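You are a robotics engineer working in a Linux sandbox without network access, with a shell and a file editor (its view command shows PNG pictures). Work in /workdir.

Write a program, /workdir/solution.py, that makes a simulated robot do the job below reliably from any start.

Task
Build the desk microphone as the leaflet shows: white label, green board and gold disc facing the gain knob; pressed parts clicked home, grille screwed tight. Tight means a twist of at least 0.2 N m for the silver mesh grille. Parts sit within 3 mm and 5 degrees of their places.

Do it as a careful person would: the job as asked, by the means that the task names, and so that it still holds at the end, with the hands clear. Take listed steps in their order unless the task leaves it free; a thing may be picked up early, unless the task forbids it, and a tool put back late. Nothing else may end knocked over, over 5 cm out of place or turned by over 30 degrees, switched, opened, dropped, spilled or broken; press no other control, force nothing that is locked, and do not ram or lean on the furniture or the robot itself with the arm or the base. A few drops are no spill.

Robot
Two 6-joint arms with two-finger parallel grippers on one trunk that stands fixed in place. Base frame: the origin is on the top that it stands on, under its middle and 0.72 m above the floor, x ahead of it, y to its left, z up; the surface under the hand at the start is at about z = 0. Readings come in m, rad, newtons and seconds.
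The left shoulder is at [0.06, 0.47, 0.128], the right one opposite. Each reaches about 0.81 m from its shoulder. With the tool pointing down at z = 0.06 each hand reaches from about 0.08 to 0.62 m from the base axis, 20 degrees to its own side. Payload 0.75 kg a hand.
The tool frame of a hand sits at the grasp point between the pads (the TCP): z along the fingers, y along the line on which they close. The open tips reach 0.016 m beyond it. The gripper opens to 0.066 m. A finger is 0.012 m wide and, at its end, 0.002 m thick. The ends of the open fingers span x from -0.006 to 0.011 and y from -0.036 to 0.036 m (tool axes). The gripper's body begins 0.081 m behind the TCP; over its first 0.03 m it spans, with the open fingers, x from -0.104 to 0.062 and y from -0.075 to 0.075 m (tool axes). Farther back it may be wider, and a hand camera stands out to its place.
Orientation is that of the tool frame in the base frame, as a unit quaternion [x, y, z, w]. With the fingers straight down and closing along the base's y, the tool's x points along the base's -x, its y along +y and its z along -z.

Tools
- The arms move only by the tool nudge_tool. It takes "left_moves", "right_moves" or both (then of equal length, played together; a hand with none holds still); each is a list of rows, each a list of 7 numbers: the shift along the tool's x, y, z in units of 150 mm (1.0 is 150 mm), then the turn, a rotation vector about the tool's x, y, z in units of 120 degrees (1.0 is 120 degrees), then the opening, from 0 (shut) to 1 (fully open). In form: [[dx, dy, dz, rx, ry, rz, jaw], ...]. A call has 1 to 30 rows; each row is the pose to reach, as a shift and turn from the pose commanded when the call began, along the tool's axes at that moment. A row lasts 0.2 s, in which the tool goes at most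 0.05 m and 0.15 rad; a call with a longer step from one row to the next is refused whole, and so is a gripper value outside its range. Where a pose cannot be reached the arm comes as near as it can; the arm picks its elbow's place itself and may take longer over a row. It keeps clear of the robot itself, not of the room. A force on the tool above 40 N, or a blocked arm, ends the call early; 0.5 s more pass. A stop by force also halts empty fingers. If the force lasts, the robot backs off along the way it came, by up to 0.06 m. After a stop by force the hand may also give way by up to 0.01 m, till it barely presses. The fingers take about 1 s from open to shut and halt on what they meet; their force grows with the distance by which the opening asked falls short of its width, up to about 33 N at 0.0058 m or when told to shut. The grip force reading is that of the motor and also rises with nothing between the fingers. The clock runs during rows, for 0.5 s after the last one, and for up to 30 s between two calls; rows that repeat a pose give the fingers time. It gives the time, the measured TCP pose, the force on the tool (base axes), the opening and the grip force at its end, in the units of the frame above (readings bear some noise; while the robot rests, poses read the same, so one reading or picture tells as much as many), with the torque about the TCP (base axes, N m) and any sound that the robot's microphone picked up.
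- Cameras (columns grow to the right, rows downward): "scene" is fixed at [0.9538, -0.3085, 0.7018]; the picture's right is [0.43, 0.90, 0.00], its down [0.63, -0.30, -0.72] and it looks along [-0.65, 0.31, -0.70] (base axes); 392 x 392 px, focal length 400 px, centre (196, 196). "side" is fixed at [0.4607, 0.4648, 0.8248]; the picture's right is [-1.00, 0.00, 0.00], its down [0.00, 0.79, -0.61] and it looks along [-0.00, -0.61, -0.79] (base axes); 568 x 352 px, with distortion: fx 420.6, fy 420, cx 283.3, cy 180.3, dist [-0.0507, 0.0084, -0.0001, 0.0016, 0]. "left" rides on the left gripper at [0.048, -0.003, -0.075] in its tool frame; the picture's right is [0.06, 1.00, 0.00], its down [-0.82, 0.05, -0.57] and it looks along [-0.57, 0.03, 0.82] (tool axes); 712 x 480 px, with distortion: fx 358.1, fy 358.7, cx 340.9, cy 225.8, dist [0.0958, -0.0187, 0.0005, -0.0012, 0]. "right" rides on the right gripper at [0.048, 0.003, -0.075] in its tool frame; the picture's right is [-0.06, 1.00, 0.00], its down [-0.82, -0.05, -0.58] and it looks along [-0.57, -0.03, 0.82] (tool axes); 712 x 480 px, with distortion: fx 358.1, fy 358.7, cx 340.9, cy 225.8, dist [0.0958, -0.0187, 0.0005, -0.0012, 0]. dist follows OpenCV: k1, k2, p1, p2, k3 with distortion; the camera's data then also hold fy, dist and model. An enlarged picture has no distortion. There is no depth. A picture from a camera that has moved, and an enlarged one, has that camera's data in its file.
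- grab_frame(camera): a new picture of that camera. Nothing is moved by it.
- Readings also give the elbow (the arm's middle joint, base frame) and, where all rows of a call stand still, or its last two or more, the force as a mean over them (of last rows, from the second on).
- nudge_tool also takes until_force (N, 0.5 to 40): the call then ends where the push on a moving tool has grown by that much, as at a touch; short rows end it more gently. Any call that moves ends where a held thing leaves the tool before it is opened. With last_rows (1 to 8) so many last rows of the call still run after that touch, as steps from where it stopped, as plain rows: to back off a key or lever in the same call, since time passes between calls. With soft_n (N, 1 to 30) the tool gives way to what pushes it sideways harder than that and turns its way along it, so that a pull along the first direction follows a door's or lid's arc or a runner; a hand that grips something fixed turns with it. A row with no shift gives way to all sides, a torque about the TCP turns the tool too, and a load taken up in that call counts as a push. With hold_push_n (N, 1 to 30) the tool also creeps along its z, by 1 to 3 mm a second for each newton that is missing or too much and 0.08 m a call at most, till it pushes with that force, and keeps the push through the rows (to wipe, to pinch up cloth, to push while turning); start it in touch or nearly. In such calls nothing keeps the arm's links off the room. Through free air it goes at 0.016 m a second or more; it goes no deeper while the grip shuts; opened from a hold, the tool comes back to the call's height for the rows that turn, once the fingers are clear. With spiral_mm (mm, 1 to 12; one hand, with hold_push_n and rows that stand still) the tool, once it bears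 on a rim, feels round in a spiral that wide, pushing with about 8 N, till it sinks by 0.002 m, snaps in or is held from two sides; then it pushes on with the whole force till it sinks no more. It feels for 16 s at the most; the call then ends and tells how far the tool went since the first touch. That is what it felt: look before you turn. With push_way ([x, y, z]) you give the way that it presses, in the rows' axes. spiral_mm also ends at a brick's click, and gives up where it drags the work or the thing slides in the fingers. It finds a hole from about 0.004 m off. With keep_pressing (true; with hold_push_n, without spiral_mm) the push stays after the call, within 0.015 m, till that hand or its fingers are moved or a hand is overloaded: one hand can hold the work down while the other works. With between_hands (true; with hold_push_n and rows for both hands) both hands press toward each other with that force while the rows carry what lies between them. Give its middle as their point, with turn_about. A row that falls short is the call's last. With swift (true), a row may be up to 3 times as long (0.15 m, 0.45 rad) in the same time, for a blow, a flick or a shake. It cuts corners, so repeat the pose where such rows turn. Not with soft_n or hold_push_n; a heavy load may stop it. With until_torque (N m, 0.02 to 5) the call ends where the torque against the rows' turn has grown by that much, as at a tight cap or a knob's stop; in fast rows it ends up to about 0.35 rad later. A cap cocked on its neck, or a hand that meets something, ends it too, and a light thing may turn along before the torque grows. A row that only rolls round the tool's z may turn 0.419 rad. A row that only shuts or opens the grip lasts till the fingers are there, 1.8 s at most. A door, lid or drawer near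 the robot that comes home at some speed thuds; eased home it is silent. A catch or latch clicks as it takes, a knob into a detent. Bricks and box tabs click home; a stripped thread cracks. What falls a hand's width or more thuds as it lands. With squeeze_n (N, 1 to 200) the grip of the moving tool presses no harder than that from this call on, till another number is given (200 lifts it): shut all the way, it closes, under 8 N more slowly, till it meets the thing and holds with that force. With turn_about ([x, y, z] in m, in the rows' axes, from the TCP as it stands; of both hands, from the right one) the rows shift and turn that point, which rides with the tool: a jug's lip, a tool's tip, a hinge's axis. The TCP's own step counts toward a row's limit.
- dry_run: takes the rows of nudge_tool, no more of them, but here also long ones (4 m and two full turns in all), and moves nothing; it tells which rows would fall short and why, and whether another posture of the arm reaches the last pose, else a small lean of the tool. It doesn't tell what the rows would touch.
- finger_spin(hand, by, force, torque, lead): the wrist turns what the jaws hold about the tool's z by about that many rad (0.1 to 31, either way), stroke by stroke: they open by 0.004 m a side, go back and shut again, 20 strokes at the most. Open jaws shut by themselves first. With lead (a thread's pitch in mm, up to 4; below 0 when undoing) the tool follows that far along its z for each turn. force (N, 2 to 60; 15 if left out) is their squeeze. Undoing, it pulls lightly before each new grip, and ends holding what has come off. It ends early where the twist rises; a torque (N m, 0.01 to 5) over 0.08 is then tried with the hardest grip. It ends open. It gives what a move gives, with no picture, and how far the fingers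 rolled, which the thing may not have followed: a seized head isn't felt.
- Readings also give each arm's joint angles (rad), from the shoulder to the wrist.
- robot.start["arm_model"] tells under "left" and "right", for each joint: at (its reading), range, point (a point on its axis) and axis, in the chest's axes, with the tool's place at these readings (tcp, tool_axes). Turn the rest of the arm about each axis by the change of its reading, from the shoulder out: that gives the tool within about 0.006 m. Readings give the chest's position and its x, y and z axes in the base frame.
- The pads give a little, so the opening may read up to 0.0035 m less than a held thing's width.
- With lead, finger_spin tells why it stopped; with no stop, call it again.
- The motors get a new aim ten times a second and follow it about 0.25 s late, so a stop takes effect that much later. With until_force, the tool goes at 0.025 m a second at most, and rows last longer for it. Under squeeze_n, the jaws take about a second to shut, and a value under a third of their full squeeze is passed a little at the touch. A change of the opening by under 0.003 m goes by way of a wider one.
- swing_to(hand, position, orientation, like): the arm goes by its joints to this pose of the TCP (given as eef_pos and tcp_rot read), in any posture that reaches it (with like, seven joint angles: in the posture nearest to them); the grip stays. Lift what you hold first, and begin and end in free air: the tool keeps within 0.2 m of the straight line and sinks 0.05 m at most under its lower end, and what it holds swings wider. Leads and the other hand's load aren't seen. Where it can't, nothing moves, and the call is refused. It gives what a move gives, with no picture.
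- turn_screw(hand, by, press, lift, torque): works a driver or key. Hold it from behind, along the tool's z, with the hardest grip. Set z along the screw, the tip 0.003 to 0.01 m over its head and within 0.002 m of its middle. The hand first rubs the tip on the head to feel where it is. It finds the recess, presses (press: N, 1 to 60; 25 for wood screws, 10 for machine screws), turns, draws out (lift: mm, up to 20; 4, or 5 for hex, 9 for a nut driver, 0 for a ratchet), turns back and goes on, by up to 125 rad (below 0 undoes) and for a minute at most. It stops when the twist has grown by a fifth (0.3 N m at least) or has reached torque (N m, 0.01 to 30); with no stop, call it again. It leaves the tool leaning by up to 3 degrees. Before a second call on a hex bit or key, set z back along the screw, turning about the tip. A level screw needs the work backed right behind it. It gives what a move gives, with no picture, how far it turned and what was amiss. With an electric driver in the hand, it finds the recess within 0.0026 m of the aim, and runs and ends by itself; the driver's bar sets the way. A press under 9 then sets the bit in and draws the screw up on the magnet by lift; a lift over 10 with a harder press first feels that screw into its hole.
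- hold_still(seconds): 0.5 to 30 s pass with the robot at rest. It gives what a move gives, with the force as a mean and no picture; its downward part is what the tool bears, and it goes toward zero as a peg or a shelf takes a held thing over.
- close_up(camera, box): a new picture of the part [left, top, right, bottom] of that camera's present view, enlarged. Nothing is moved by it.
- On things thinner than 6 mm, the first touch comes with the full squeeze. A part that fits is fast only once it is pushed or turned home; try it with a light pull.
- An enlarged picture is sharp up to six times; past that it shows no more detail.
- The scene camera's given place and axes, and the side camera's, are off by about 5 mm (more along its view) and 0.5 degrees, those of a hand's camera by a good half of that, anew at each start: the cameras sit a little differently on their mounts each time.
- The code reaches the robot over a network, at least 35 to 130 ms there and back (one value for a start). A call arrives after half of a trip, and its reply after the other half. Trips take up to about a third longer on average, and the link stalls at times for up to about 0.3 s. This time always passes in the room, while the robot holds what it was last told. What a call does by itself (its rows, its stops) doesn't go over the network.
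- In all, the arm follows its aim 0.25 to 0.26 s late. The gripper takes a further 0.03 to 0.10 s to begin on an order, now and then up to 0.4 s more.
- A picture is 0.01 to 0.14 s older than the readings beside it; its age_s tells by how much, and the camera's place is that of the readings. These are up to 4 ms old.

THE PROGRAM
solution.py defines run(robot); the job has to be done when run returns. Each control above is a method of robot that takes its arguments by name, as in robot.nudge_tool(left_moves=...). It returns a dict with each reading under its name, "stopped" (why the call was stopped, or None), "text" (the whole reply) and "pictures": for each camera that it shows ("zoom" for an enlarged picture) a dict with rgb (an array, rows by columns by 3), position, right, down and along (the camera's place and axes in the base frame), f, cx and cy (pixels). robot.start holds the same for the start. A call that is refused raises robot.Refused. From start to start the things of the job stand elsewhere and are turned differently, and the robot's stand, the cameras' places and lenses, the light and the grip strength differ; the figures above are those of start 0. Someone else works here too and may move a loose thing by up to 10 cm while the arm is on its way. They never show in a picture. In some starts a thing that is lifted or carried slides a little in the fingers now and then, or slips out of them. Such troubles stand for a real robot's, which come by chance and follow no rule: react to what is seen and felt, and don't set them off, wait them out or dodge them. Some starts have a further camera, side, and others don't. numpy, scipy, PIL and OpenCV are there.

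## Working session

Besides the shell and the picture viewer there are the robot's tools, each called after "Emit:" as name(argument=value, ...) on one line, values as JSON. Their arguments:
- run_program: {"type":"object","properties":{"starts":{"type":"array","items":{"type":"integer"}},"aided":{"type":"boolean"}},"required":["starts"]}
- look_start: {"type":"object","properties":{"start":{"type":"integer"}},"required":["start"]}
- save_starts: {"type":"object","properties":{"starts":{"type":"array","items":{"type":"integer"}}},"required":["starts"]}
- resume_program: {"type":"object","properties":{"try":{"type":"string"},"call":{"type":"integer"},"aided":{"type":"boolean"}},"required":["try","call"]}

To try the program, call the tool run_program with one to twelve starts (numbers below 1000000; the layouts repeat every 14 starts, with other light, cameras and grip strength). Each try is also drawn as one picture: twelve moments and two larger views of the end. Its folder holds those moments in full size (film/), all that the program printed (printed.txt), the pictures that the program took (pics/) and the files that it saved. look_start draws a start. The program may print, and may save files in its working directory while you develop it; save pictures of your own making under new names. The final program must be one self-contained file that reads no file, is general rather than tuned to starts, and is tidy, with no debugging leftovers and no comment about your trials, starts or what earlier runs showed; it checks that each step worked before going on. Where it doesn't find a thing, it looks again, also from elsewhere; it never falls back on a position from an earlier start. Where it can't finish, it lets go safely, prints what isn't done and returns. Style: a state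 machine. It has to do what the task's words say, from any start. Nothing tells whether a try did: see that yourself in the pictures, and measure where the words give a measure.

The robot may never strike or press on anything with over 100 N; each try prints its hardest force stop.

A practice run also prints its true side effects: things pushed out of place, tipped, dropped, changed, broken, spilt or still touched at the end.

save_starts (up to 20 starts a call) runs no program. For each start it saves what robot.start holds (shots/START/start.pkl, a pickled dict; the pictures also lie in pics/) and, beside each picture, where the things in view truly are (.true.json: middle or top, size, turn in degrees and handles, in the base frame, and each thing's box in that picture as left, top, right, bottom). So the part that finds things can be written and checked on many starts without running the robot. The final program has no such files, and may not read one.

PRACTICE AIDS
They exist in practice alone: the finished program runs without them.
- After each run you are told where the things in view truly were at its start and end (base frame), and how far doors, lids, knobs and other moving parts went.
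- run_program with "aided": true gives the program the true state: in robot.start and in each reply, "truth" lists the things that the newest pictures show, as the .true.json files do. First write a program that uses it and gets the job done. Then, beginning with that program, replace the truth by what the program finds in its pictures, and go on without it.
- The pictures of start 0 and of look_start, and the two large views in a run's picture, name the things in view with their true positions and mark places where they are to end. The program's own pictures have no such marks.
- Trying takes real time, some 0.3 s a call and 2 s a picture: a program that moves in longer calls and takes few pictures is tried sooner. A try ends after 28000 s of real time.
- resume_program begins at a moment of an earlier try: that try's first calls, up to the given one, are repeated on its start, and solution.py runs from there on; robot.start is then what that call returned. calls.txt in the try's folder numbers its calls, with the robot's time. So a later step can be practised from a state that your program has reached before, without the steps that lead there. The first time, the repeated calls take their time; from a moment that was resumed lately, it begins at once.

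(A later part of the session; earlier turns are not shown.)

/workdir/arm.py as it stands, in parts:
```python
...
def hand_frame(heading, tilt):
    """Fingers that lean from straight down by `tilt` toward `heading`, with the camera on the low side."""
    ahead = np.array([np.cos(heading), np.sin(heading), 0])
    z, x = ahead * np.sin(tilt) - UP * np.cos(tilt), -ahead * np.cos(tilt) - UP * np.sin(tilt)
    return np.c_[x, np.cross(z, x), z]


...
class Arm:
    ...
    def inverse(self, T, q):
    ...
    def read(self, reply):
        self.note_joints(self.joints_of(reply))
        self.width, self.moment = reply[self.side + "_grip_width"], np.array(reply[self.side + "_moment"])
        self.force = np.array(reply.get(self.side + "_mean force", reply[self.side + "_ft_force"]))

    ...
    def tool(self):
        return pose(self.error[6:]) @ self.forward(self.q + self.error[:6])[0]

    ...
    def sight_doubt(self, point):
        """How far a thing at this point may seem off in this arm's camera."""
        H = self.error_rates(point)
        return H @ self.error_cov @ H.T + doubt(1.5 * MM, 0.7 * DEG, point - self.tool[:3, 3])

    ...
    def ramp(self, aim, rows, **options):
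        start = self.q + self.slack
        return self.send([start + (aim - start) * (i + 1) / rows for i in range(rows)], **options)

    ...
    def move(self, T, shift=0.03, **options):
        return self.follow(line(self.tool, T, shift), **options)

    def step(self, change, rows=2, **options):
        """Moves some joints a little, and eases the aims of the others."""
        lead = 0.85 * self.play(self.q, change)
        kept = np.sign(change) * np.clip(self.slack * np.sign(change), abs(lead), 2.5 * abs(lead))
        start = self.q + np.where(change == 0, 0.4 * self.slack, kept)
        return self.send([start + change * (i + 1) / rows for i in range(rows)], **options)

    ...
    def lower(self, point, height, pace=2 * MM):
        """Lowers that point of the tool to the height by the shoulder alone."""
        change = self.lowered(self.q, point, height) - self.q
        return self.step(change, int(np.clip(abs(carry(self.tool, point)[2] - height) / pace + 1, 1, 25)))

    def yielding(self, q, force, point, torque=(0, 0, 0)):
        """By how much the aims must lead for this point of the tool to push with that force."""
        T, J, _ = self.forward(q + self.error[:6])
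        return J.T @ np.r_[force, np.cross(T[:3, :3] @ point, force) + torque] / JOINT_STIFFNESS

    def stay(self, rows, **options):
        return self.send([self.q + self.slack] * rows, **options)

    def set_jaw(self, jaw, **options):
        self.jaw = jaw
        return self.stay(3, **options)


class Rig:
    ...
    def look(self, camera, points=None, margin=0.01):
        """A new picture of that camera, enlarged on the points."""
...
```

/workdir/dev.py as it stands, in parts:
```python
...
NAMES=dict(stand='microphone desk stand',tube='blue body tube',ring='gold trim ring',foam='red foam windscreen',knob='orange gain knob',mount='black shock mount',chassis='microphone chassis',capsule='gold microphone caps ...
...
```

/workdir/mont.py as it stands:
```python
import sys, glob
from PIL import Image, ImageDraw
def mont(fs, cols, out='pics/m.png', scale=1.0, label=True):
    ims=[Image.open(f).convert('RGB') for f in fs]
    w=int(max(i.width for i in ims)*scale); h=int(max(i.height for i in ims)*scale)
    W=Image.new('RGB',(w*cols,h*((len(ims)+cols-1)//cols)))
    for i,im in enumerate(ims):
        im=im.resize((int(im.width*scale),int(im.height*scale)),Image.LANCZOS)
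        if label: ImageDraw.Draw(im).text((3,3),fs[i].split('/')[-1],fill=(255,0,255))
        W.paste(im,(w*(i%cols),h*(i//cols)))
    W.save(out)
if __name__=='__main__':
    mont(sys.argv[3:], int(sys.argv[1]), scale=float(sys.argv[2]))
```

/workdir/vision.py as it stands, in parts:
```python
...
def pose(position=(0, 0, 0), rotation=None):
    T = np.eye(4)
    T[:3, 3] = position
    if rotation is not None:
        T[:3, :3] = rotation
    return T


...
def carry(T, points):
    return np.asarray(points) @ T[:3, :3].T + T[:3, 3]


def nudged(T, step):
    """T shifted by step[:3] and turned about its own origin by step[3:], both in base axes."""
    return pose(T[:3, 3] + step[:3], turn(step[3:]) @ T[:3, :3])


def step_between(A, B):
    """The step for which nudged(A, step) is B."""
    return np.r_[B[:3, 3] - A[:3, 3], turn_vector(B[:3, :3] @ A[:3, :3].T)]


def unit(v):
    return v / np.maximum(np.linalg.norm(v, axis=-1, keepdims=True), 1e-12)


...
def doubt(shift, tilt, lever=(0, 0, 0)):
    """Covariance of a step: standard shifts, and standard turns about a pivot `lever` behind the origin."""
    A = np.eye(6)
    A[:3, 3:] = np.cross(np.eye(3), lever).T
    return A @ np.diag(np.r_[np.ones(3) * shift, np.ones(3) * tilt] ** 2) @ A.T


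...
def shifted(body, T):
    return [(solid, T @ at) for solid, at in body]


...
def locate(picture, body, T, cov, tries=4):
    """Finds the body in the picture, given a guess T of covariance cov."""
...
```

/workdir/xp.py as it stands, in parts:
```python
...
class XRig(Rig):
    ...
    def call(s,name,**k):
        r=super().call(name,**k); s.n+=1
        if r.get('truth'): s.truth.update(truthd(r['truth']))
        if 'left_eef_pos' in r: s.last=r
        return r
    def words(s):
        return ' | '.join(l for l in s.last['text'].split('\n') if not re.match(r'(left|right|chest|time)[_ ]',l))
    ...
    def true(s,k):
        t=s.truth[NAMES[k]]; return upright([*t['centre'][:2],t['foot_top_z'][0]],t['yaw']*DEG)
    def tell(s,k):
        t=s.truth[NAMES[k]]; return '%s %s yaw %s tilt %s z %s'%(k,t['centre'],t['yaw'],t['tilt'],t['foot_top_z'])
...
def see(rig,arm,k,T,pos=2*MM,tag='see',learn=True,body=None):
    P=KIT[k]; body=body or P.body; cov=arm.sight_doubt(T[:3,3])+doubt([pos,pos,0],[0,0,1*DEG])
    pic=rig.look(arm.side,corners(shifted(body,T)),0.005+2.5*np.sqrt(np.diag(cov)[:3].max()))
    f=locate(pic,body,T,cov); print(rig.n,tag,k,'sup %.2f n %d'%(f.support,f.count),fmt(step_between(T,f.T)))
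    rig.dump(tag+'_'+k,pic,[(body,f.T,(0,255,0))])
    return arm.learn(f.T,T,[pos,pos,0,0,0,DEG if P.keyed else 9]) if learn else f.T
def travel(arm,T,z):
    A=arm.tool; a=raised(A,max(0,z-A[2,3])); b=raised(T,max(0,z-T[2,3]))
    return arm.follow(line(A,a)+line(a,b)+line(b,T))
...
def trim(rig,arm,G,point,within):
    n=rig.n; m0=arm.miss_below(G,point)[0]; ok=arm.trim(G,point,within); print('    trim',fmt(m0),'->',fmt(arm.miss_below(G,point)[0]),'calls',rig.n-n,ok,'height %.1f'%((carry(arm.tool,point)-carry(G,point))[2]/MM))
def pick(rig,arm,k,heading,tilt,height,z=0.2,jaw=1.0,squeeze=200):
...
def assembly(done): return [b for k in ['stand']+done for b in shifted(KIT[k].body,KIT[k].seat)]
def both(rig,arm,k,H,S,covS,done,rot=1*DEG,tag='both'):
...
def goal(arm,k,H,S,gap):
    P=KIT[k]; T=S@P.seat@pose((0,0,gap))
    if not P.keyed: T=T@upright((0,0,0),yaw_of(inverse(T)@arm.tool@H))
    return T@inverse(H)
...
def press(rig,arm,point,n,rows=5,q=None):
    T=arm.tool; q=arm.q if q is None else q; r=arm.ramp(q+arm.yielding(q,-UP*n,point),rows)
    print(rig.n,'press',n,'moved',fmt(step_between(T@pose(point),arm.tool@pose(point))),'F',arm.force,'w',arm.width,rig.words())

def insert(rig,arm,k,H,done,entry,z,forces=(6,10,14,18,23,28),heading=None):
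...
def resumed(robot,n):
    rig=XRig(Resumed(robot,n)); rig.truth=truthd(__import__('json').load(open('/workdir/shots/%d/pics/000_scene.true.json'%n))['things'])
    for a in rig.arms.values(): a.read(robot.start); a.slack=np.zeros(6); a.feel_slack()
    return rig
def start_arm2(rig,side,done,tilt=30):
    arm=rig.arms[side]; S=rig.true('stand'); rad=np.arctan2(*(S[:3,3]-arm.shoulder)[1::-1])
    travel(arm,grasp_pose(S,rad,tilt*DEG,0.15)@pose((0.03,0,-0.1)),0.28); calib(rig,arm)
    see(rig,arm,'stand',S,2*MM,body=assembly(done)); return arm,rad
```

Emit:
resume_program(try="runs/018_start13", call=366, aided=true)

```text
start 13: the program ran to its end; ended at 508 s after 25 calls; force stops 0; side effects: none; picture: runs/019_start13/film.png
truly, at the start (base frame, m): microphone desk stand middle [0.274, -0.014, 0.037], turned 48.0 degrees; blue body tube middle [0.174, -0.241, 0.032], turned 48.0 degrees; gold trim ring middle [0.427, 0.035, 0.012], turned 48.0 degrees; red foam windscreen middle [0.492, 0.105, 0.036], turned 48.0 degrees; orange gain knob middle [0.245, -0.164, 0.014], turned 48.0 degrees; black shock mount middle [0.165, -0.104, 0.023], turned 48.0 degrees; microphone chassis middle [0.101, -0.174, 0.056], turned 48.0 degrees; gold microphone capsule middle [0.354, 0.103, 0.027], turned 48.0 degrees; silver mesh grille middle [0.418, 0.173, 0.036], turned 48.0 degrees; leaflet middle [0.154, 0.234, 0.133], turned 47.0 degrees; microphone kit board middle [0.303, -0.041, 0.004], turned 48.0 degrees; folded purple t-shirt middle [0.502, 0.461, 0.031], turned 46.0 degrees; folded purple t-shirt middle [0.503, 0.453, 0.01], turned 44.0 degrees
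truly, at the end (base frame, m): microphone desk stand middle [0.274, -0.017, 0.037], turned 47.0 degrees; blue body tube middle [0.273, -0.017, 0.124], turned 52.0 degrees; gold trim ring middle [0.274, -0.017, 0.154], turned 47.0 degrees; red foam windscreen middle [0.491, 0.104, 0.036], turned 48.0 degrees; orange gain knob middle [0.303, -0.045, 0.032], turned 52.0 degrees; black shock mount middle [0.274, -0.017, 0.073], turned 47.0 degrees; microphone chassis middle [0.274, -0.017, 0.126], turned 46.0 degrees; gold microphone capsule middle [0.274, -0.017, 0.187], turned 45.0 degrees; silver mesh grille middle [0.274, -0.017, 0.19], turned -99.0 degrees; leaflet middle [0.154, 0.234, 0.133], turned 47.0 degrees; microphone kit board middle [0.303, -0.042, 0.004], turned 48.0 degrees
 0.3 0.1 0.3 F [-1.   3.4 -3. ] w 0.0454 
grille [0.273, -0.017, 0.191] yaw 49.0 tilt 0 z [0.162, 0.219]
5 see stand sup 0.64 n 465 4.9 28.7 -20.7 1.6 4.4 5.4
g0 sup 0.44 0.65 -0.4 0.0 3.2 -0.2 -0.6 0.0 grille [0.273, -0.017, 0.191] yaw 49.0 tilt 0 z [0.162, 0.219] stand [0.274, -0.017, 0.037] yaw 47.0 tilt 0 z [0.007, 0.067]
right mount -0.1 1.0 1.1 -0.0 0.2 -0.0 0.77
9 see stand sup 0.58 n 387 5.3 0.2 -5.0 -0.6 -1.4 0.9
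11 see grille sup 0.65 n 415 -1.4 -0.6 1.0 0.2 -0.9 -0.2
    trim -0.6 0.3 0.0 -0.2 -0.1 -0.1 -> -0.4 0.3 0.0 -0.3 -0.2 -0.1 calls 1 True height -4.7
at 0.7 0.4 -4.7 -0.2 0.5 0.1 [65. 31. 50. -1. 99. -1.] [-175.00021824  175.00021824]
14 492.4 stopped: the force on the tool changed by as much as was asked; the commanded pose is now the measured one | fingers rolled: 2.618 | strokes: 2 at 0.7 1.8 36.5 -1.4 -0.7 -175.7 0.0655
g1 sup 0.42 0.66 -0.3 -0.0 3.0 -0.2 -0.5 0.0 grille [0.274, -0.017, 0.19] yaw -99.0 tilt 0 z [0.162, 0.219] stand [0.274, -0.017, 0.037] yaw 47.0 tilt 0 z [0.007, 0.067]
16 496.5 fingers rolled: 0.0 | strokes: 0 | stopped: the jaws are shut, and hold nothing at 1.0 1.9 30.3 -1.3 -0.7 -175.7 0.0
g2 sup 0.42 0.64 -0.3 0.0 3.0 -0.2 -0.5 0.0 grille [0.274, -0.017, 0.19] yaw -99.0 tilt 0 z [0.162, 0.219] stand [0.274, -0.017, 0.037] yaw 47.0 tilt 0 z [0.007, 0.067]
18 499.4 fingers rolled: 0.0 | strokes: 0 | stopped: the jaws are shut, and hold nothing at 0.8 1.8 31.0 -1.3 -0.6 -175.7 0.0
g3 sup 0.42 0.67 -0.3 -0.0 3.0 -0.2 -0.5 0.0 grille [0.274, -0.017, 0.19] yaw -99.0 tilt 0 z [0.162, 0.219] stand [0.274, -0.017, 0.037] yaw 47.0 tilt 0 z [0.007, 0.067]
20 502.2 fingers rolled: 0.0 | strokes: 0 | stopped: the jaws are shut, and hold nothing at 0.9 1.5 31.7 -1.3 -0.5 -175.7 0.0
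g4 sup 0.42 0.68 -0.3 0.0 3.0 -0.2 -0.5 0.0 grille [0.274, -0.017, 0.19] yaw -99.0 tilt 0 z [0.162, 0.219] stand [0.274, -0.017, 0.037] yaw 47.0 tilt 0 z [0.007, 0.067]
22 505.1 fingers rolled: 0.0 | strokes: 0 | stopped: the jaws are shut, and hold nothing at 0.9 1.4 32.2 -1.2 -0.5 -175.7 0.0
g5 sup 0.42 0.67 -0.3 0.0 3.0 -0.2 -0.5 0.0 grille [0.274, -0.017, 0.19] yaw -99.0 tilt 0 z [0.162, 0.219] stand [0.274, -0.017, 0.037] yaw 47.0 tilt 0 z [0.007, 0.067]
24 508.1 fingers rolled: 0.0 | strokes: 0 | stopped: the jaws are shut, and hold nothing at 0.9 1.3 32.7 -1.2 -0.4 -175.7 0.0
g6 sup 0.42 0.67 -0.3 0.0 3.1 -0.2 -0.5 0.0 grille [0.274, -0.017, 0.19] yaw -99.0 tilt 0 z [0.162, 0.219] stand [0.274, -0.017, 0.037] yaw 47.0 tilt 0 z [0.007, 0.067]
```

```bash
cd /workdir && sed -n 376,384p runs/019_start13/calls.txt; d=runs/019_start13; ls $d/*.jpg; python3 mont.py 3 0.7 $d/*g0.jpg $d/*g1.jpg $d/*see_grille.jpg; cat > solution.py <<'E'
import sys; sys.path.insert(0,'/workdir')
from xp import *
def run(robot):
    rig=resumed(robot,13); done=['knob','mount','chassis','tube','ring','capsule']
    L=rig.arms['left']; R=rig.arms['right']
    L.mount=nudged(L.read_mount,np.array([1.6,1.1,1.1,-.2,.3,-.1])*U)
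    rig.call('grab_frame',camera='scene')
    S=rig.true('stand'); print(rig.tell('grille'))
    G=S@KIT['grille'].seat@pose((0,0,.0034)); body=assembly(done[:-1])+shifted(KIT['grille'].body,inverse(S)@G)
    S1=see(rig,L,'stand',S,2*MM,body=body)
    def gap(tag):
        pic=rig.look('left',carry(S1,[(x*.03,y*.03,z) for x in(-1,1) for y in(-1,1) for z in(.11,.22)]),0.005); seat=KIT['grille'].seat
        A=shifted(assembly(done[:-1]),inverse(seat)); g=locate(pic,A,S1@seat,doubt(2*MM,.5*DEG))
        f=locate(pic,KIT['grille'].body,g.T@pose((0,0,.002)),doubt([.2*MM,.2*MM,2*MM],.3*DEG))
        t=rig.truth[NAMES['grille']]; s=rig.truth[NAMES['stand']]
        print(tag,'sup %.2f %.2f'%(g.support,f.support),'gap %.2f'%(step_between(g.T,f.T)[2]/MM),t['yaw'],t['foot_top_z'],s['centre'][:2],s['yaw'],'M',R.moment[2],'F',R.force,'q6 %.0f'%np.degrees(R.q[5]),'z %.1f'%(R.tool[2,3]/MM),rig.words())
    R.step(np.array([0,0,0,0,0,-1.5]),12); q=R.q.copy()
    for k in range(4):
        R.set_jaw(0); gap('grip')
        for i in range(5):
            q[5]+=0.6; r=R.ramp(q+R.yielding(q,-UP*5,np.zeros(3)),6,until_torque=0.25); gap('turn')
            if r['stopped']: return
        R.set_jaw(1); q[5]-=3; R.ramp(q,24)
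E
```

```text
376 458.7 s nudge_tool
377 458.8 s close_up
378 461.4 s nudge_tool
379 462.4 s nudge_tool
380 492.4 s finger_spin
381 492.5 s close_up
382 496.5 s finger_spin
383 496.6 s close_up
384 499.4 s finger_spin
runs/019_start13/o005_see_stand.jpg
runs/019_start13/o006_g0.jpg
runs/019_start13/o009_see_stand.jpg
runs/019_start13/o011_see_grille.jpg
runs/019_start13/o015_g1.jpg
runs/019_start13/o017_g2.jpg
runs/019_start13/o019_g3.jpg
runs/019_start13/o021_g4.jpg
runs/019_start13/o023_g5.jpg
runs/019_start13/o025_g6.jpg
```

View /workdir/pics/m.png

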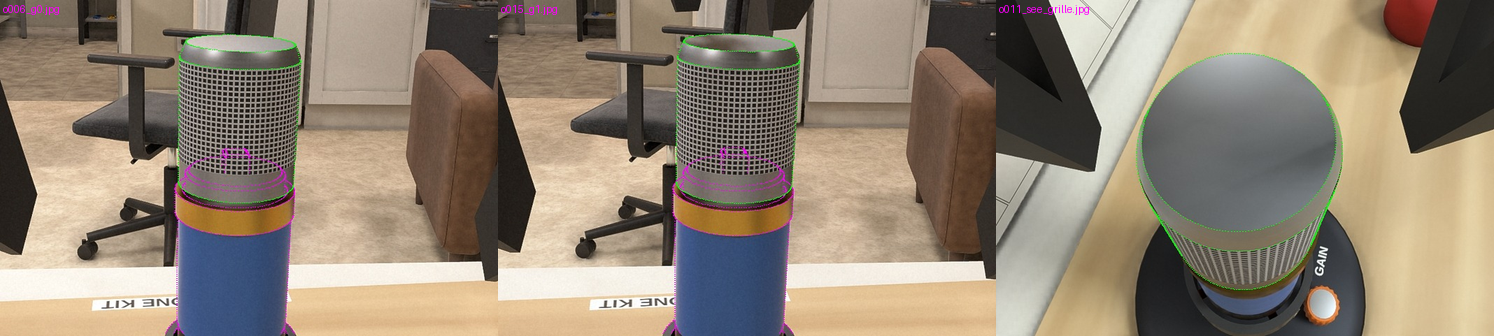

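Emit:
resume_program(try="runs/019_start13", call=379, aided=true)

```text
start 13: the program ran to its end; ended at 557 s after 59 calls; force stops 0; side effects: none; picture: runs/020_start13/film.png
truly, at the start (base frame, m): microphone desk stand middle [0.274, -0.014, 0.037], turned 48.0 degrees; blue body tube middle [0.174, -0.241, 0.032], turned 48.0 degrees; gold trim ring middle [0.427, 0.035, 0.012], turned 48.0 degrees; red foam windscreen middle [0.492, 0.105, 0.036], turned 48.0 degrees; orange gain knob middle [0.245, -0.164, 0.014], turned 48.0 degrees; black shock mount middle [0.165, -0.104, 0.023], turned 48.0 degrees; microphone chassis middle [0.101, -0.174, 0.056], turned 48.0 degrees; gold microphone capsule middle [0.354, 0.103, 0.027], turned 48.0 degrees; silver mesh grille middle [0.418, 0.173, 0.036], turned 48.0 degrees; leaflet middle [0.154, 0.234, 0.133], turned 47.0 degrees; microphone kit board middle [0.303, -0.041, 0.004], turned 48.0 degrees; folded purple t-shirt middle [0.502, 0.461, 0.031], turned 46.0 degrees; folded purple t-shirt middle [0.503, 0.453, 0.01], turned 44.0 degrees
truly, at the end (base frame, m): microphone desk stand middle [0.273, -0.017, 0.037], turned 47.0 degrees; blue body tube middle [0.273, -0.017, 0.124], turned 52.0 degrees; gold trim ring middle [0.274, -0.017, 0.154], turned 47.0 degrees; red foam windscreen middle [0.491, 0.105, 0.036], turned 48.0 degrees; orange gain knob middle [0.302, -0.044, 0.032], turned 52.0 degrees; black shock mount middle [0.273, -0.017, 0.073], turned 46.0 degrees; microphone chassis middle [0.273, -0.017, 0.126], turned 46.0 degrees; silver mesh grille middle [0.273, -0.017, 0.189], turned 82.0 degrees; leaflet middle [0.154, 0.234, 0.133], turned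 47.0 degrees; microphone kit board middle [0.303, -0.042, 0.004], turned 48.0 degrees
, 0.219] [0.274, -0.017] 47.0 M 0.08 F [0.  0.1 4.2] q6 -52 z 198.4 
turn sup 0.43 0.49 gap 3.21 -20.0 [0.162, 0.219] [0.274, -0.017] 47.0 M 0.1 F [-1.3 -4.5  2.1] q6 -18 z 198.1 
turn sup 0.42 0.44 gap 3.01 -54.0 [0.162, 0.219] [0.274, -0.017] 47.0 M 0.11 F [ -4.6 -12.5   0. ] q6 16 z 198.0 
turn sup 0.43 0.50 gap 2.94 -88.0 [0.162, 0.219] [0.274, -0.017] 47.0 M 0.06 F [-2.9 -5.8  0.3] q6 51 z 197.9 
turn sup 0.43 0.60 gap 2.98 -123.0 [0.162, 0.219] [0.274, -0.017] 47.0 M 0.05 F [-1.8 -6.3  1.3] q6 85 z 197.7 
grip sup 0.43 0.61 gap 2.90 -123.0 [0.162, 0.219] [0.274, -0.017] 47.0 M 0.0 F [-2.84 -6.23  0.02] q6 -86 z 198.0 
turn sup 0.42 0.69 gap 2.73 -157.0 [0.162, 0.219] [0.274, -0.017] 47.0 M 0.07 F [1.5 2.5 4.7] q6 -52 z 198.2 
turn sup 0.42 0.49 gap 2.66 169.0 [0.161, 0.219] [0.274, -0.017] 47.0 M 0.06 F [2.9 6.3 8.3] q6 -18 z 197.9 
turn sup 0.43 0.46 gap 2.47 134.0 [0.161, 0.218] [0.274, -0.017] 47.0 M 0.06 F [-2.8 -7.8  0.6] q6 16 z 197.9 
turn sup 0.45 0.50 gap 2.53 100.0 [0.161, 0.218] [0.273, -0.017] 47.0 M 0.06 F [ 5.9  9.5 10.5] q6 51 z 197.6 
turn sup 0.45 0.61 gap 2.44 65.0 [0.161, 0.218] [0.273, -0.017] 47.0 M 0.06 F [ 0.9 -0.4  4.4] q6 85 z 197.5 
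grip sup 0.43 0.62 gap 2.36 65.0 [0.161, 0.218] [0.273, -0.017] 47.0 M 0.02 F [1.43 2.69 2.1 ] q6 -86 z 197.6 
turn sup 0.44 0.68 gap 2.34 31.0 [0.161, 0.218] [0.273, -0.017] 47.0 M 0.02 F [1.3 2.1 5. ] q6 -52 z 197.4 
turn sup 0.43 0.49 gap 2.11 -3.0 [0.161, 0.218] [0.273, -0.017] 47.0 M 0.06 F [1.1 1.2 3.9] q6 -18 z 197.3 
turn sup 0.44 0.46 gap 2.00 -38.0 [0.161, 0.218] [0.273, -0.017] 47.0 M 0.03 F [-2.3 -7.2 -0.2] q6 17 z 197.2 
turn sup 0.43 0.52 gap 1.95 -72.0 [0.161, 0.218] [0.273, -0.017] 47.0 M 0.03 F [2.  3.7 5.1] q6 51 z 197.0 
turn sup 0.43 0.60 gap 2.03 -106.0 [0.161, 0.218] [0.273, -0.017] 47.0 M 0.04 F [ -2.7 -11.3   0.1] q6 85 z 196.9 
grip sup 0.43 0.60 gap 1.99 -106.0 [0.161, 0.218] [0.273, -0.017] 47.0 M 0.02 F [1.6  2.85 1.28] q6 -86 z 196.5 
turn sup 0.45 0.67 gap 1.86 -140.0 [0.161, 0.218] [0.273, -0.017] 47.0 M 0.06 F [2.1 4.4 4.8] q6 -52 z 196.4 
turn sup 0.45 0.50 gap 1.64 -175.0 [0.161, 0.218] [0.273, -0.017] 47.0 M 0.04 F [3.  5.7 5.9] q6 -18 z 196.1 
turn sup 0.46 0.46 gap 1.45 151.0 [0.16, 0.218] [0.273, -0.017] 47.0 M 0.03 F [4.8 9.1 7.6] q6 16 z 196.1 
turn sup 0.47 0.50 gap 1.56 117.0 [0.16, 0.217] [0.273, -0.017] 47.0 M 0.06 F [0.  0.1 1.2] q6 51 z 195.9 
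turn sup 0.47 0.59 gap 1.48 82.0 [0.16, 0.217] [0.273, -0.017] 47.0 M 0.07 F [-2.2 -6.7  0.7] q6 85 z 195.7
```

```bash
cd /workdir && tail -3 runs/020_start13/calls.txt; python3 - <<'E'
s=open('solution.py').read()
s=s.replace("    R.step(np.array([0,0,0,0,0,-1.5]),12); q=R.q.copy()\n","    q=R.q.copy(); q[5]=-1.5; R.ramp(q,3) if 0 else None\n")
s=s.replace("r=R.ramp(q+R.yielding(q,-UP*5,np.zeros(3)),6,until_torque=0.25); gap('turn')","r=R.ramp(q+R.yielding(q,-UP*5,np.zeros(3)),10,until_torque=0.25); gap('turn')")
s=s.replace(".0034",".0015")
open('solution.py','w').write(s)
E
```

```text
436 549.4 s close_up
437 551.5 s nudge_tool
438 556.9 s nudge_tool
```

Emit:
resume_program(try="runs/020_start13", call=438, aided=true)

```text
start 13: the program ran to its end; ended at 623 s after 38 calls; force stops 0; side effects: dm grille is still touched; picture: runs/021_start13/film.png
truly, at the start (base frame, m): microphone desk stand middle [0.274, -0.014, 0.037], turned 48.0 degrees; blue body tube middle [0.174, -0.241, 0.032], turned 48.0 degrees; gold trim ring middle [0.427, 0.035, 0.012], turned 48.0 degrees; red foam windscreen middle [0.492, 0.105, 0.036], turned 48.0 degrees; orange gain knob middle [0.245, -0.164, 0.014], turned 48.0 degrees; black shock mount middle [0.165, -0.104, 0.023], turned 48.0 degrees; microphone chassis middle [0.101, -0.174, 0.056], turned 48.0 degrees; gold microphone capsule middle [0.354, 0.103, 0.027], turned 48.0 degrees; silver mesh grille middle [0.418, 0.173, 0.036], turned 48.0 degrees; leaflet middle [0.154, 0.234, 0.133], turned 47.0 degrees; microphone kit board middle [0.303, -0.041, 0.004], turned 48.0 degrees; folded purple t-shirt middle [0.502, 0.461, 0.031], turned 46.0 degrees; folded purple t-shirt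 middle [0.503, 0.453, 0.01], turned 44.0 degrees
truly, at the end (base frame, m): microphone desk stand middle [0.273, -0.017, 0.037], turned 46.0 degrees; blue body tube middle [0.273, -0.017, 0.124], turned 51.0 degrees; gold trim ring middle [0.273, -0.017, 0.154], turned 46.0 degrees; red foam windscreen middle [0.491, 0.105, 0.036], turned 48.0 degrees; orange gain knob middle [0.302, -0.045, 0.032], turned 51.0 degrees; black shock mount middle [0.273, -0.017, 0.073], turned 46.0 degrees; microphone chassis middle [0.273, -0.017, 0.126], turned 45.0 degrees; silver mesh grille middle [0.273, -0.017, 0.188], turned 14.0 degrees; leaflet middle [0.154, 0.234, 0.133], turned 47.0 degrees; microphone kit board middle [0.303, -0.042, 0.004], turned 48.0 degrees
grille [0.273, -0.017, 0.189] yaw 82.0 tilt 0 z [0.16, 0.217]
2 see stand sup 0.67 n 462 5.2 29.3 -20.3 1.7 4.5 5.5
grip sup 0.48 0.62 gap 1.47 82.0 [0.16, 0.218] [0.273, -0.017] 47.0 M 0.04 F [0.82 2.04 0.65] q6 -86 z 194.1 
turn sup 0.48 0.67 gap 1.28 49.0 [0.16, 0.217] [0.273, -0.017] 46.0 M 0.08 F [2.  5.6 4.9] q6 -52 z 194.1 
turn sup 0.48 0.50 gap 1.20 14.0 [0.16, 0.217] [0.273, -0.017] 46.0 M 0.04 F [-4.  -8.7 -0.3] q6 -18 z 193.8 
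turn sup 0.47 0.46 gap 1.16 -21.0 [0.16, 0.217] [0.273, -0.017] 46.0 M 0.06 F [-1.  -3.7  1.9] q6 16 z 193.7 
turn sup 0.47 0.48 gap 1.22 -55.0 [0.16, 0.217] [0.273, -0.017] 46.0 M 0.07 F [ 0.8 -0.9  3.2] q6 51 z 193.5 
turn sup 0.46 0.57 gap 1.15 -90.0 [0.16, 0.217] [0.273, -0.017] 46.0 M 0.08 F [-0.1 -1.9  1.8] q6 85 z 193.2 
grip sup 0.47 0.60 gap 1.20 -90.0 [0.16, 0.217] [0.273, -0.017] 46.0 M 0.0 F [2.43 4.71 2.47] q6 -86 z 193.7 
turn sup 0.47 0.65 gap 1.12 -123.0 [0.16, 0.217] [0.273, -0.017] 46.0 M 0.07 F [5.4 9.8 9.8] q6 -52 z 193.7 
turn sup 0.45 0.46 gap 1.08 -157.0 [0.16, 0.217] [0.273, -0.017] 46.0 M 0.07 F [-0.3 -1.1  1.1] q6 -18 z 193.4 
turn sup 0.43 0.41 gap 0.88 168.0 [0.159, 0.217] [0.273, -0.017] 46.0 M 0.05 F [-0.4 -1.6  1.6] q6 17 z 193.3 
turn sup 0.44 0.47 gap 0.78 134.0 [0.159, 0.217] [0.273, -0.017] 46.0 M 0.06 F [ 0.1 -1.1  2.8] q6 50 z 193.2 
turn sup 0.44 0.55 gap 0.71 100.0 [0.159, 0.216] [0.273, -0.017] 46.0 M 0.06 F [-3.1 -9.5 -0.6] q6 85 z 192.9 
grip sup 0.45 0.58 gap 0.62 100.0 [0.159, 0.217] [0.273, -0.017] 46.0 M -0.01 F [2.13 5.37 1.36] q6 -86 z 191.2 
turn sup 0.44 0.62 gap 0.70 66.0 [0.159, 0.216] [0.273, -0.017] 46.0 M 0.08 F [-1.5 -4.9 -0.3] q6 -52 z 191.1 
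turn sup 0.42 0.48 gap 0.47 33.0 [0.159, 0.216] [0.273, -0.017] 46.0 M 0.21 F [-1.3 -4.3  0.4] q6 -19 z 191.0 
turn sup 0.44 0.42 gap 0.45 14.0 [0.159, 0.216] [0.273, -0.017] 46.0 M -0.07 F [4.6 9.6 5.9] q6 -1 z 191.1 stopped in row 7 (right hand): the torque grew by the amount asked; the commanded pose is now the measured one
```

```bash
cd /workdir; tail -1 runs/021_start13/calls.txt; cat > solution.py <<'E'
import sys; sys.path.insert(0,'/workdir')
from xp import *
def run(robot):
    rig=resumed(robot,13); R=rig.arms['right']; R.jaw=0; R.slack=np.zeros(6); q=R.q.copy(); q0=q[5]
    for i in range(26):
        q[5]+=(1 if i<4 else 4)*DEG; r=R.ramp(q+R.yielding(q,-UP*5,np.zeros(3)),3); r=R.stay(3); M=R.moment[2]; w=rig.words(); rig.call('close_up',camera='left',box=[200,100,500,400])
        print('aim %.0f q6 %.1f M %.2f'%(np.degrees(q[5]-q0),np.degrees(R.q[5]-q0),M),rig.truth[NAMES['grille']]['yaw'],rig.truth[NAMES['chassis']]['yaw'],rig.truth[NAMES['stand']]['yaw'],w)
E
```

```text
476 622.7 s close_up
```

Emit:
resume_program(try="runs/021_start13", call=476, aided=true)

```text
start 13: the program ran to its end; ended at 691 s after 78 calls; force stops 0; side effects: dm grille is still touched; picture: runs/022_start13/film.png
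truly, at the start (base frame, m): microphone desk stand middle [0.274, -0.014, 0.037], turned 48.0 degrees; blue body tube middle [0.174, -0.241, 0.032], turned 48.0 degrees; gold trim ring middle [0.427, 0.035, 0.012], turned 48.0 degrees; red foam windscreen middle [0.492, 0.105, 0.036], turned 48.0 degrees; orange gain knob middle [0.245, -0.164, 0.014], turned 48.0 degrees; black shock mount middle [0.165, -0.104, 0.023], turned 48.0 degrees; microphone chassis middle [0.101, -0.174, 0.056], turned 48.0 degrees; gold microphone capsule middle [0.354, 0.103, 0.027], turned 48.0 degrees; silver mesh grille middle [0.418, 0.173, 0.036], turned 48.0 degrees; leaflet middle [0.154, 0.234, 0.133], turned 47.0 degrees; microphone kit board middle [0.303, -0.041, 0.004], turned 48.0 degrees; folded purple t-shirt middle [0.502, 0.461, 0.031], turned 46.0 degrees; folded purple t-shirt middle [0.503, 0.453, 0.01], turned 44.0 degrees
truly, at the end (base frame, m): microphone desk stand middle [0.272, -0.011, 0.037], turned 31.0 degrees; blue body tube middle [0.272, -0.011, 0.124], turned 36.0 degrees; gold trim ring middle [0.272, -0.011, 0.154], turned 31.0 degrees; red foam windscreen middle [0.492, 0.105, 0.036], turned 48.0 degrees; orange gain knob middle [0.292, -0.046, 0.032], turned 36.0 degrees; black shock mount middle [0.272, -0.011, 0.073], turned 31.0 degrees; microphone chassis middle [0.272, -0.011, 0.126], turned 30.0 degrees; silver mesh grille middle [0.272, -0.012, 0.188], turned -11.0 degrees; leaflet middle [0.154, 0.234, 0.133], turned 47.0 degrees; microphone kit board middle [0.303, -0.042, 0.004], turned 48.0 degrees
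aim 1 q6 0.1 M 0.09 14.0 45.0 46.0 
aim 2 q6 0.2 M 0.16 14.0 45.0 46.0 
aim 3 q6 0.4 M 0.28 14.0 45.0 46.0 
aim 4 q6 0.7 M 0.47 14.0 45.0 46.0 
aim 8 q6 3.2 M 0.69 11.0 45.0 46.0 
aim 12 q6 6.5 M 0.74 8.0 45.0 45.0 
aim 16 q6 12.0 M 0.52 7.0 45.0 45.0 
aim 20 q6 16.7 M 0.43 7.0 44.0 45.0 
aim 24 q6 21.4 M 0.33 7.0 44.0 45.0 
aim 28 q6 25.0 M 0.35 6.0 44.0 45.0 
aim 32 q6 27.9 M 0.59 6.0 44.0 45.0 
aim 36 q6 30.6 M 0.79 6.0 44.0 45.0 
aim 40 q6 34.9 M 0.74 4.0 43.0 44.0 
aim 44 q6 40.3 M 0.53 2.0 41.0 42.0 
aim 48 q6 43.6 M 0.59 0.0 40.0 40.0 
aim 52 q6 49.2 M 0.28 -1.0 38.0 39.0 
aim 56 q6 52.9 M 0.36 -2.0 38.0 38.0 
aim 60 q6 55.6 M 0.55 -3.0 37.0 38.0 
aim 64 q6 60.2 M 0.48 -4.0 36.0 37.0 
aim 68 q6 64.9 M 0.43 -5.0 35.0 36.0 
aim 72 q6 66.3 M 0.77 -6.0 34.0 35.0 
aim 76 q6 74.2 M 0.18 -7.0 34.0 35.0 
aim 80 q6 76.9 M 0.42 -7.0 34.0 35.0 
aim 84 q6 79.9 M 0.61 -7.0 34.0 35.0 
aim 88 q6 85.6 M 0.23 -8.0 34.0 34.0 
aim 92 q6 89.3 M 0.32 -11.0 30.0 31.0
```

```bash
cd /workdir; cat > solution.py <<'E'
import sys; sys.path.insert(0,'/workdir')
from xp import *
def run(robot):
    rig=resumed(robot,13); done=['knob','mount','chassis','tube','ring','capsule','grille']
    R=rig.arms['right']; R.slack=np.zeros(6); R.set_jaw(1); T=R.tool; R.move(pose(T[:3,3]+UP*0.03-0.03*unit((T[:3,3]-R.shoulder)*(1,1,0)),T[:3,:3]),shift=0.01); travel(R,pose((.36,-.4,.3),hand_frame(0,.4)),0.26)
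    rig.call('grab_frame',camera='scene'); arm,rad=start_arm2(rig,'left',done)
    k='foam'; H=pick(rig,arm,k,rad+0.4,40*DEG,22*MM,z=0.27)
    S=rig.true('stand'); P=KIT[k]; travel(arm,goal(arm,k,H,S,0.06),0.28); p=H[:3,3]
    cov=arm.sight_doubt((S@P.seat)[:3,3])
    for gap in (0.052,):
        H,S,cov,rel=both(rig,arm,k,H,S,cov,done); cov=cov+doubt(0.7*MM,0.3*DEG)
        arm.move(goal(arm,k,H,S,gap),shift=0.005); print(arm.force,rig.words())
    H,S,cov,rel=both(rig,arm,k,H,S,cov,done); cov=cov+doubt(0.7*MM,0.3*DEG)
    trim(rig,arm,goal(arm,k,H,S,0.044),p,0.5*MM)
    for i in range(3):
        arm.lower(p,carry(arm.tool,p)[2]-4*MM); print('  F',arm.force,rig.words()); H,S,cov,rel=both(rig,arm,k,H,S,cov+doubt(1*MM,0.5*DEG),done,2*DEG,'down')
    for i in range(6):
        z0=rel[2]; arm.move(goal(arm,k,H,S,rel[2]-0.01),shift=0.003); print('  F',arm.force,rig.words()); H,S,cov,rel=both(rig,arm,k,H,S,cov+doubt(1*MM,0.5*DEG),done,2*DEG,'slide')
        if z0-rel[2]<2*MM: break
    for n in (6,12,18):
        press(rig,arm,p,n); H,S,cov,rel=both(rig,arm,k,H,S,cov+doubt(1*MM,0.5*DEG),done,2*DEG,'pushed'); print(rig.tell(k))
    press(rig,arm,p,0); arm.set_jaw(1.0); arm.move(arm.tool@pose((0,0,-0.05)),shift=0.01); rig.call('grab_frame',camera='left'); print(rig.tell(k),rig.tell('stand'))
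E
```

```text
(no output)
```

Emit:
resume_program(try="runs/021_start13", call=476, aided=true)

```text
start 13: the program ran to its end; ended at 705 s after 61 calls; force stops 0; side effects: none; picture: runs/023_start13/film.png
truly, at the start (base frame, m): microphone desk stand middle [0.274, -0.014, 0.037], turned 48.0 degrees; blue body tube middle [0.174, -0.241, 0.032], turned 48.0 degrees; gold trim ring middle [0.427, 0.035, 0.012], turned 48.0 degrees; red foam windscreen middle [0.492, 0.105, 0.036], turned 48.0 degrees; orange gain knob middle [0.245, -0.164, 0.014], turned 48.0 degrees; black shock mount middle [0.165, -0.104, 0.023], turned 48.0 degrees; microphone chassis middle [0.101, -0.174, 0.056], turned 48.0 degrees; gold microphone capsule middle [0.354, 0.103, 0.027], turned 48.0 degrees; silver mesh grille middle [0.418, 0.173, 0.036], turned 48.0 degrees; leaflet middle [0.154, 0.234, 0.133], turned 47.0 degrees; microphone kit board middle [0.303, -0.041, 0.004], turned 48.0 degrees; folded purple t-shirt middle [0.502, 0.461, 0.031], turned 46.0 degrees; folded purple t-shirt middle [0.503, 0.453, 0.01], turned 44.0 degrees
truly, at the end (base frame, m): microphone desk stand middle [0.273, -0.018, 0.037], turned 46.0 degrees; blue body tube middle [0.273, -0.018, 0.124], turned 51.0 degrees; gold trim ring middle [0.274, -0.017, 0.154], turned 46.0 degrees; red foam windscreen middle [0.274, -0.018, 0.198], turned 47.0 degrees; orange gain knob middle [0.302, -0.046, 0.032], turned 51.0 degrees; black shock mount middle [0.273, -0.018, 0.073], turned 46.0 degrees; microphone chassis middle [0.273, -0.018, 0.126], turned 46.0 degrees; silver mesh grille middle [0.273, -0.018, 0.188], turned 15.0 degrees; microphone kit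 board middle [0.303, -0.042, 0.004], turned 48.0 degrees; leaflet middle [0.154, 0.234, 0.133], turned 47.0 degrees
3 1.5 0.9 -0.0 sd 0.2 0.2 1.3 0.5 0.6 1.2
  F [-1.7  2.3  0.8] 
37 down foam sup 0.37/289 0.91/18 dH 0.2 0.1 0.3 -0.3 -0.7 0.4 dS -0.0 -0.2 -0.0 0.1 0.0 -0.0 REL -0.2 0.1 36.4 1.0 0.3 -0.0 sd 0.2 0.2 1.6 0.6 0.6 1.3
  F [-2.5  6.   2.4] 
39 down foam sup 0.36/266 0.26/19 dH 0.0 -0.0 -0.4 0.3 1.5 -0.3 dS -1.3 -2.2 0.0 -0.0 -0.0 0.0 REL 2.3 0.5 33.8 2.8 0.4 -0.0 sd 0.8 0.5 1.9 0.7 0.8 1.4
  F [-0.6 -1.   5.3] 
41 slide foam sup 0.42/266 0.33/41 dH -1.4 0.0 -1.2 -0.1 -1.2 0.1 dS -3.0 -0.4 -0.4 0.1 -0.4 0.0 REL 4.9 -3.0 26.0 -0.8 0.1 0.0 sd 0.4 0.3 0.6 0.8 0.6 1.5
  F [-1.1  6.2 -1.1] 
43 slide foam sup 0.36/258 0.42/23 dH -0.0 0.0 -0.3 -0.1 0.5 0.1 dS 1.3 3.8 -0.2 -1.1 0.2 -0.0 REL 0.8 -3.8 23.1 0.6 -0.8 0.0 sd 0.7 0.4 0.9 0.6 0.7 1.6
  F [ 2.7 -0.5  0.4] 
45 slide foam sup 0.39/282 0.52/31 dH -0.1 0.1 0.8 -0.1 -0.9 0.1 dS 4.2 -1.5 -2.6 -0.5 -0.1 -0.0 REL -0.2 0.1 18.9 -1.2 -0.3 0.0 sd 0.1 0.1 0.5 0.6 0.7 1.7
  F [ 0.1  3.7 -1.2] 
47 slide foam sup 0.44/289 0.72/52 dH -0.6 0.0 -0.8 -0.5 -2.2 0.5 dS 1.1 -0.2 3.5 1.3 0.5 -0.1 REL -0.5 1.3 7.5 -3.6 -0.3 0.0 sd 0.2 0.1 0.3 0.4 0.5 1.7
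  F [-4.2  8.3  2.2] 
49 slide foam sup 0.44/281 0.79/54 dH 0.6 -0.1 0.7 0.5 0.8 -0.5 dS -0.4 -0.7 0.1 0.4 0.2 -0.0 REL -0.9 1.6 4.9 -0.1 0.7 0.0 sd 0.2 0.2 0.3 0.4 0.4 1.8
  F [-1.3  1.5  4.4] 
51 slide foam sup 0.39/285 0.77/68 dH 0.2 -0.0 -0.0 0.1 0.4 -0.0 dS 0.8 -1.4 0.4 0.3 0.6 0.0 REL -0.9 1.3 -0.3 -0.9 0.2 0.0 sd 0.2 0.2 0.3 0.3 0.3 1.9
52 press 6 moved -0.3 1.2 -0.6 0.2 0.0 0.3 F [-2.3  5.5  3.6] w 0.0569 
53 pushed foam sup 0.39/289 0.77/69 dH -0.1 0.1 0.1 -0.1 -0.6 0.1 dS -0.2 0.6 -0.5 -0.0 0.1 0.0 REL -0.8 1.4 0.0 -1.4 -0.2 0.0 sd 0.2 0.2 0.3 0.3 0.3 1.9
foam [0.274, -0.019, 0.198] yaw 46.0 tilt 1 z [0.169, 0.227]
54 press 12 moved 0.0 0.7 -0.4 -0.0 0.1 0.1 F [-0.3  0.9  9.5] w 0.0569 
55 pushed foam sup 0.41/286 0.77/68 dH -0.1 -0.1 0.1 0.2 -0.2 -0.1 dS 0.2 0.1 -0.3 0.0 0.1 -0.0 REL -1.0 1.6 0.1 -1.5 0.1 0.0 sd 0.2 0.2 0.3 0.3 0.3 2.0
foam [0.274, -0.018, 0.198] yaw 46.0 tilt 1 z [0.169, 0.226]
56 press 18 moved -0.6 0.9 -0.2 0.0 0.3 0.4 F [-1.8  4.3 14. ] w 0.0569 
57 pushed foam sup 0.42/287 0.77/68 dH -0.2 -0.0 -0.2 0.0 -0.7 -0.0 dS -0.3 0.2 -0.4 -0.1 0.0 0.0 REL -1.0 2.0 0.4 -1.9 0.1 0.0 sd 0.2 0.2 0.3 0.3 0.3 2.1
foam [0.273, -0.018, 0.197] yaw 47.0 tilt 1 z [0.168, 0.227]
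58 press 0 moved 0.3 -0.2 0.5 -0.3 -0.1 0.1 F [ 0.9 -1.4  0.8] w 0.0569 
foam [0.274, -0.018, 0.198] yaw 47.0 tilt 0 z [0.169, 0.226] stand [0.273, -0.018, 0.037] yaw 46.0 tilt 0 z [0.007, 0.067]
```

```bash
cd /workdir; head -24 runs/023_start13/printed.txt | cut -c1-170; d=runs/023_start13; ls $d/*.jpg | tr '\n' ' '; python3 mont.py 3 0.7 $(ls $d/*see_foam.jpg | tail -2) $(ls $d/*both_foam.jpg) $d/o039_down_foam.jpg $d/o055_pushed_foam.jpg
```

```text
left mount 1.4 1.1 1.6 -0.2 0.3 -0.1 0.68
7 see stand sup 0.64 n 298 -11.9 17.9 -11.8 1.3 5.0 3.9
11 see foam sup 0.88 n 134 1.2 -3.9 -1.4 -0.7 0.0 0.1
14 see foam sup 0.90 n 194 1.5 -0.6 -0.4 -0.9 -0.4 0.1
    trim 0.8 -1.1 -0.0 -0.0 0.0 -0.1 -> -0.3 -0.3 -0.0 0.4 0.3 -0.1 calls 4 True height 50.6
    lower: left 3.7 [-2.7  1.3  2.9] 
    lower: left 0.2 [-1.4  1.4  3. ] 
  at -0.1 -0.3 0.1 -0.3 -0.3 -0.2
21 see foam sup 0.40 n 253 0.1 -0.1 3.7 -0.3 0.2 0.2
  grip 0.0569 28.2 
24 held foam sup 0.37 n 282 -1.7 -1.0 -0.8 -0.4 -2.0 0.5 w 0.0569
26 both foam sup 0.41/266 0.74/59 dH -0.1 -0.3 -1.6 -0.2 -0.7 0.2 dS 1.3 2.1 2.9 -0.3 -0.2 0.3 REL -6.0 3.5 60.2 -0.8 -1.0 0.0 sd 0.3 0.3 0.3 0.4 0.4 1.0
[ 1.2 -3.5  1.7] 
28 both foam sup 0.40/260 0.71/47 dH 0.0 0.0 0.7 0.3 0.1 -0.2 dS -0.2 -0.4 -0.5 -0.0 0.1 0.0 REL -0.3 -1.4 48.4 0.4 -0.0 0.0 sd 0.2 0.2 0.4 0.4 0.4 1.1
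    trim -1.0 1.9 -0.0 -0.7 -0.4 0.0 -> 0.4 0.1 -0.0 0.2 -0.4 0.0 calls 5 True height 1.8
  F [-1.6  3.4 -0.5] 
35 down foam sup 0.35/259 0.90/18 dH 1.4 -0.1 1.2 0.4 1.2 -0.3 dS 0.1 0.1 -0.0 0.2 0.0 -0.0 REL -0.2 0.3 40.3 1.5 0.9 -0.0 sd 0.2 0.2 1.3 0.5 0.6 1.2
  F [-1.7  2.3  0.8] 
37 down foam sup 0.37/289 0.91/18 dH 0.2 0.1 0.3 -0.3 -0.7 0.4 dS -0.0 -0.2 -0.0 0.1 0.0 -0.0 REL -0.2 0.1 36.4 1.0 0.3 -0.0 sd 0.2 0.2 1.6 0.6 0.6 1.3
  F [-2.5  6.   2.4] 
39 down foam sup 0.36/266 0.26/19 dH 0.0 -0.0 -0.4 0.3 1.5 -0.3 dS -1.3 -2.2 0.0 -0.0 -0.0 0.0 REL 2.3 0.5 33.8 2.8 0.4 -0.0 sd 0.8 0.5 1.9 0.7 0.8 1.4
  F [-0.6 -1.   5.3] 
41 slide foam sup 0.42/266 0.33/41 dH -1.4 0.0 -1.2 -0.1 -1.2 0.1 dS -3.0 -0.4 -0.4 0.1 -0.4 0.0 REL 4.9 -3.0 26.0 -0.8 0.1 0.0 sd 0.4 0.3 0.6 0.8 0.6 1.5
  F [-1.1  6.2 -1.1] 
runs/023_start13/o007_see_stand.jpg runs/023_start13/o011_see_foam.jpg runs/023_start13/o014_see_foam.jpg runs/023_start13/o021_see_foam.jpg runs/023_start13/o024_held_foam.jpg runs/023_start13/o026_both_foam.jpg runs/023_start13/o028_both_foam.jpg runs/023_start13/o035_down_foam.jpg runs/023_start13/o037_down_foam.jpg runs/023_start13/o039_down_foam.jpg runs/023_start13/o041_slide_foam.jpg runs/023_start13/o043_slide_foam.jpg runs/023_start13/o045_slide_foam.jpg runs/023_start13/o047_slide_foam.jpg runs/023_start13/o049_slide_foam.jpg runs/023_start13/o051_slide_foam.jpg runs/023_start13/o053_pushed_foam.jpg runs/023_start13/o055_pushed_foam.jpg runs/023_start13/o057_pushed_foam.jpg 
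```

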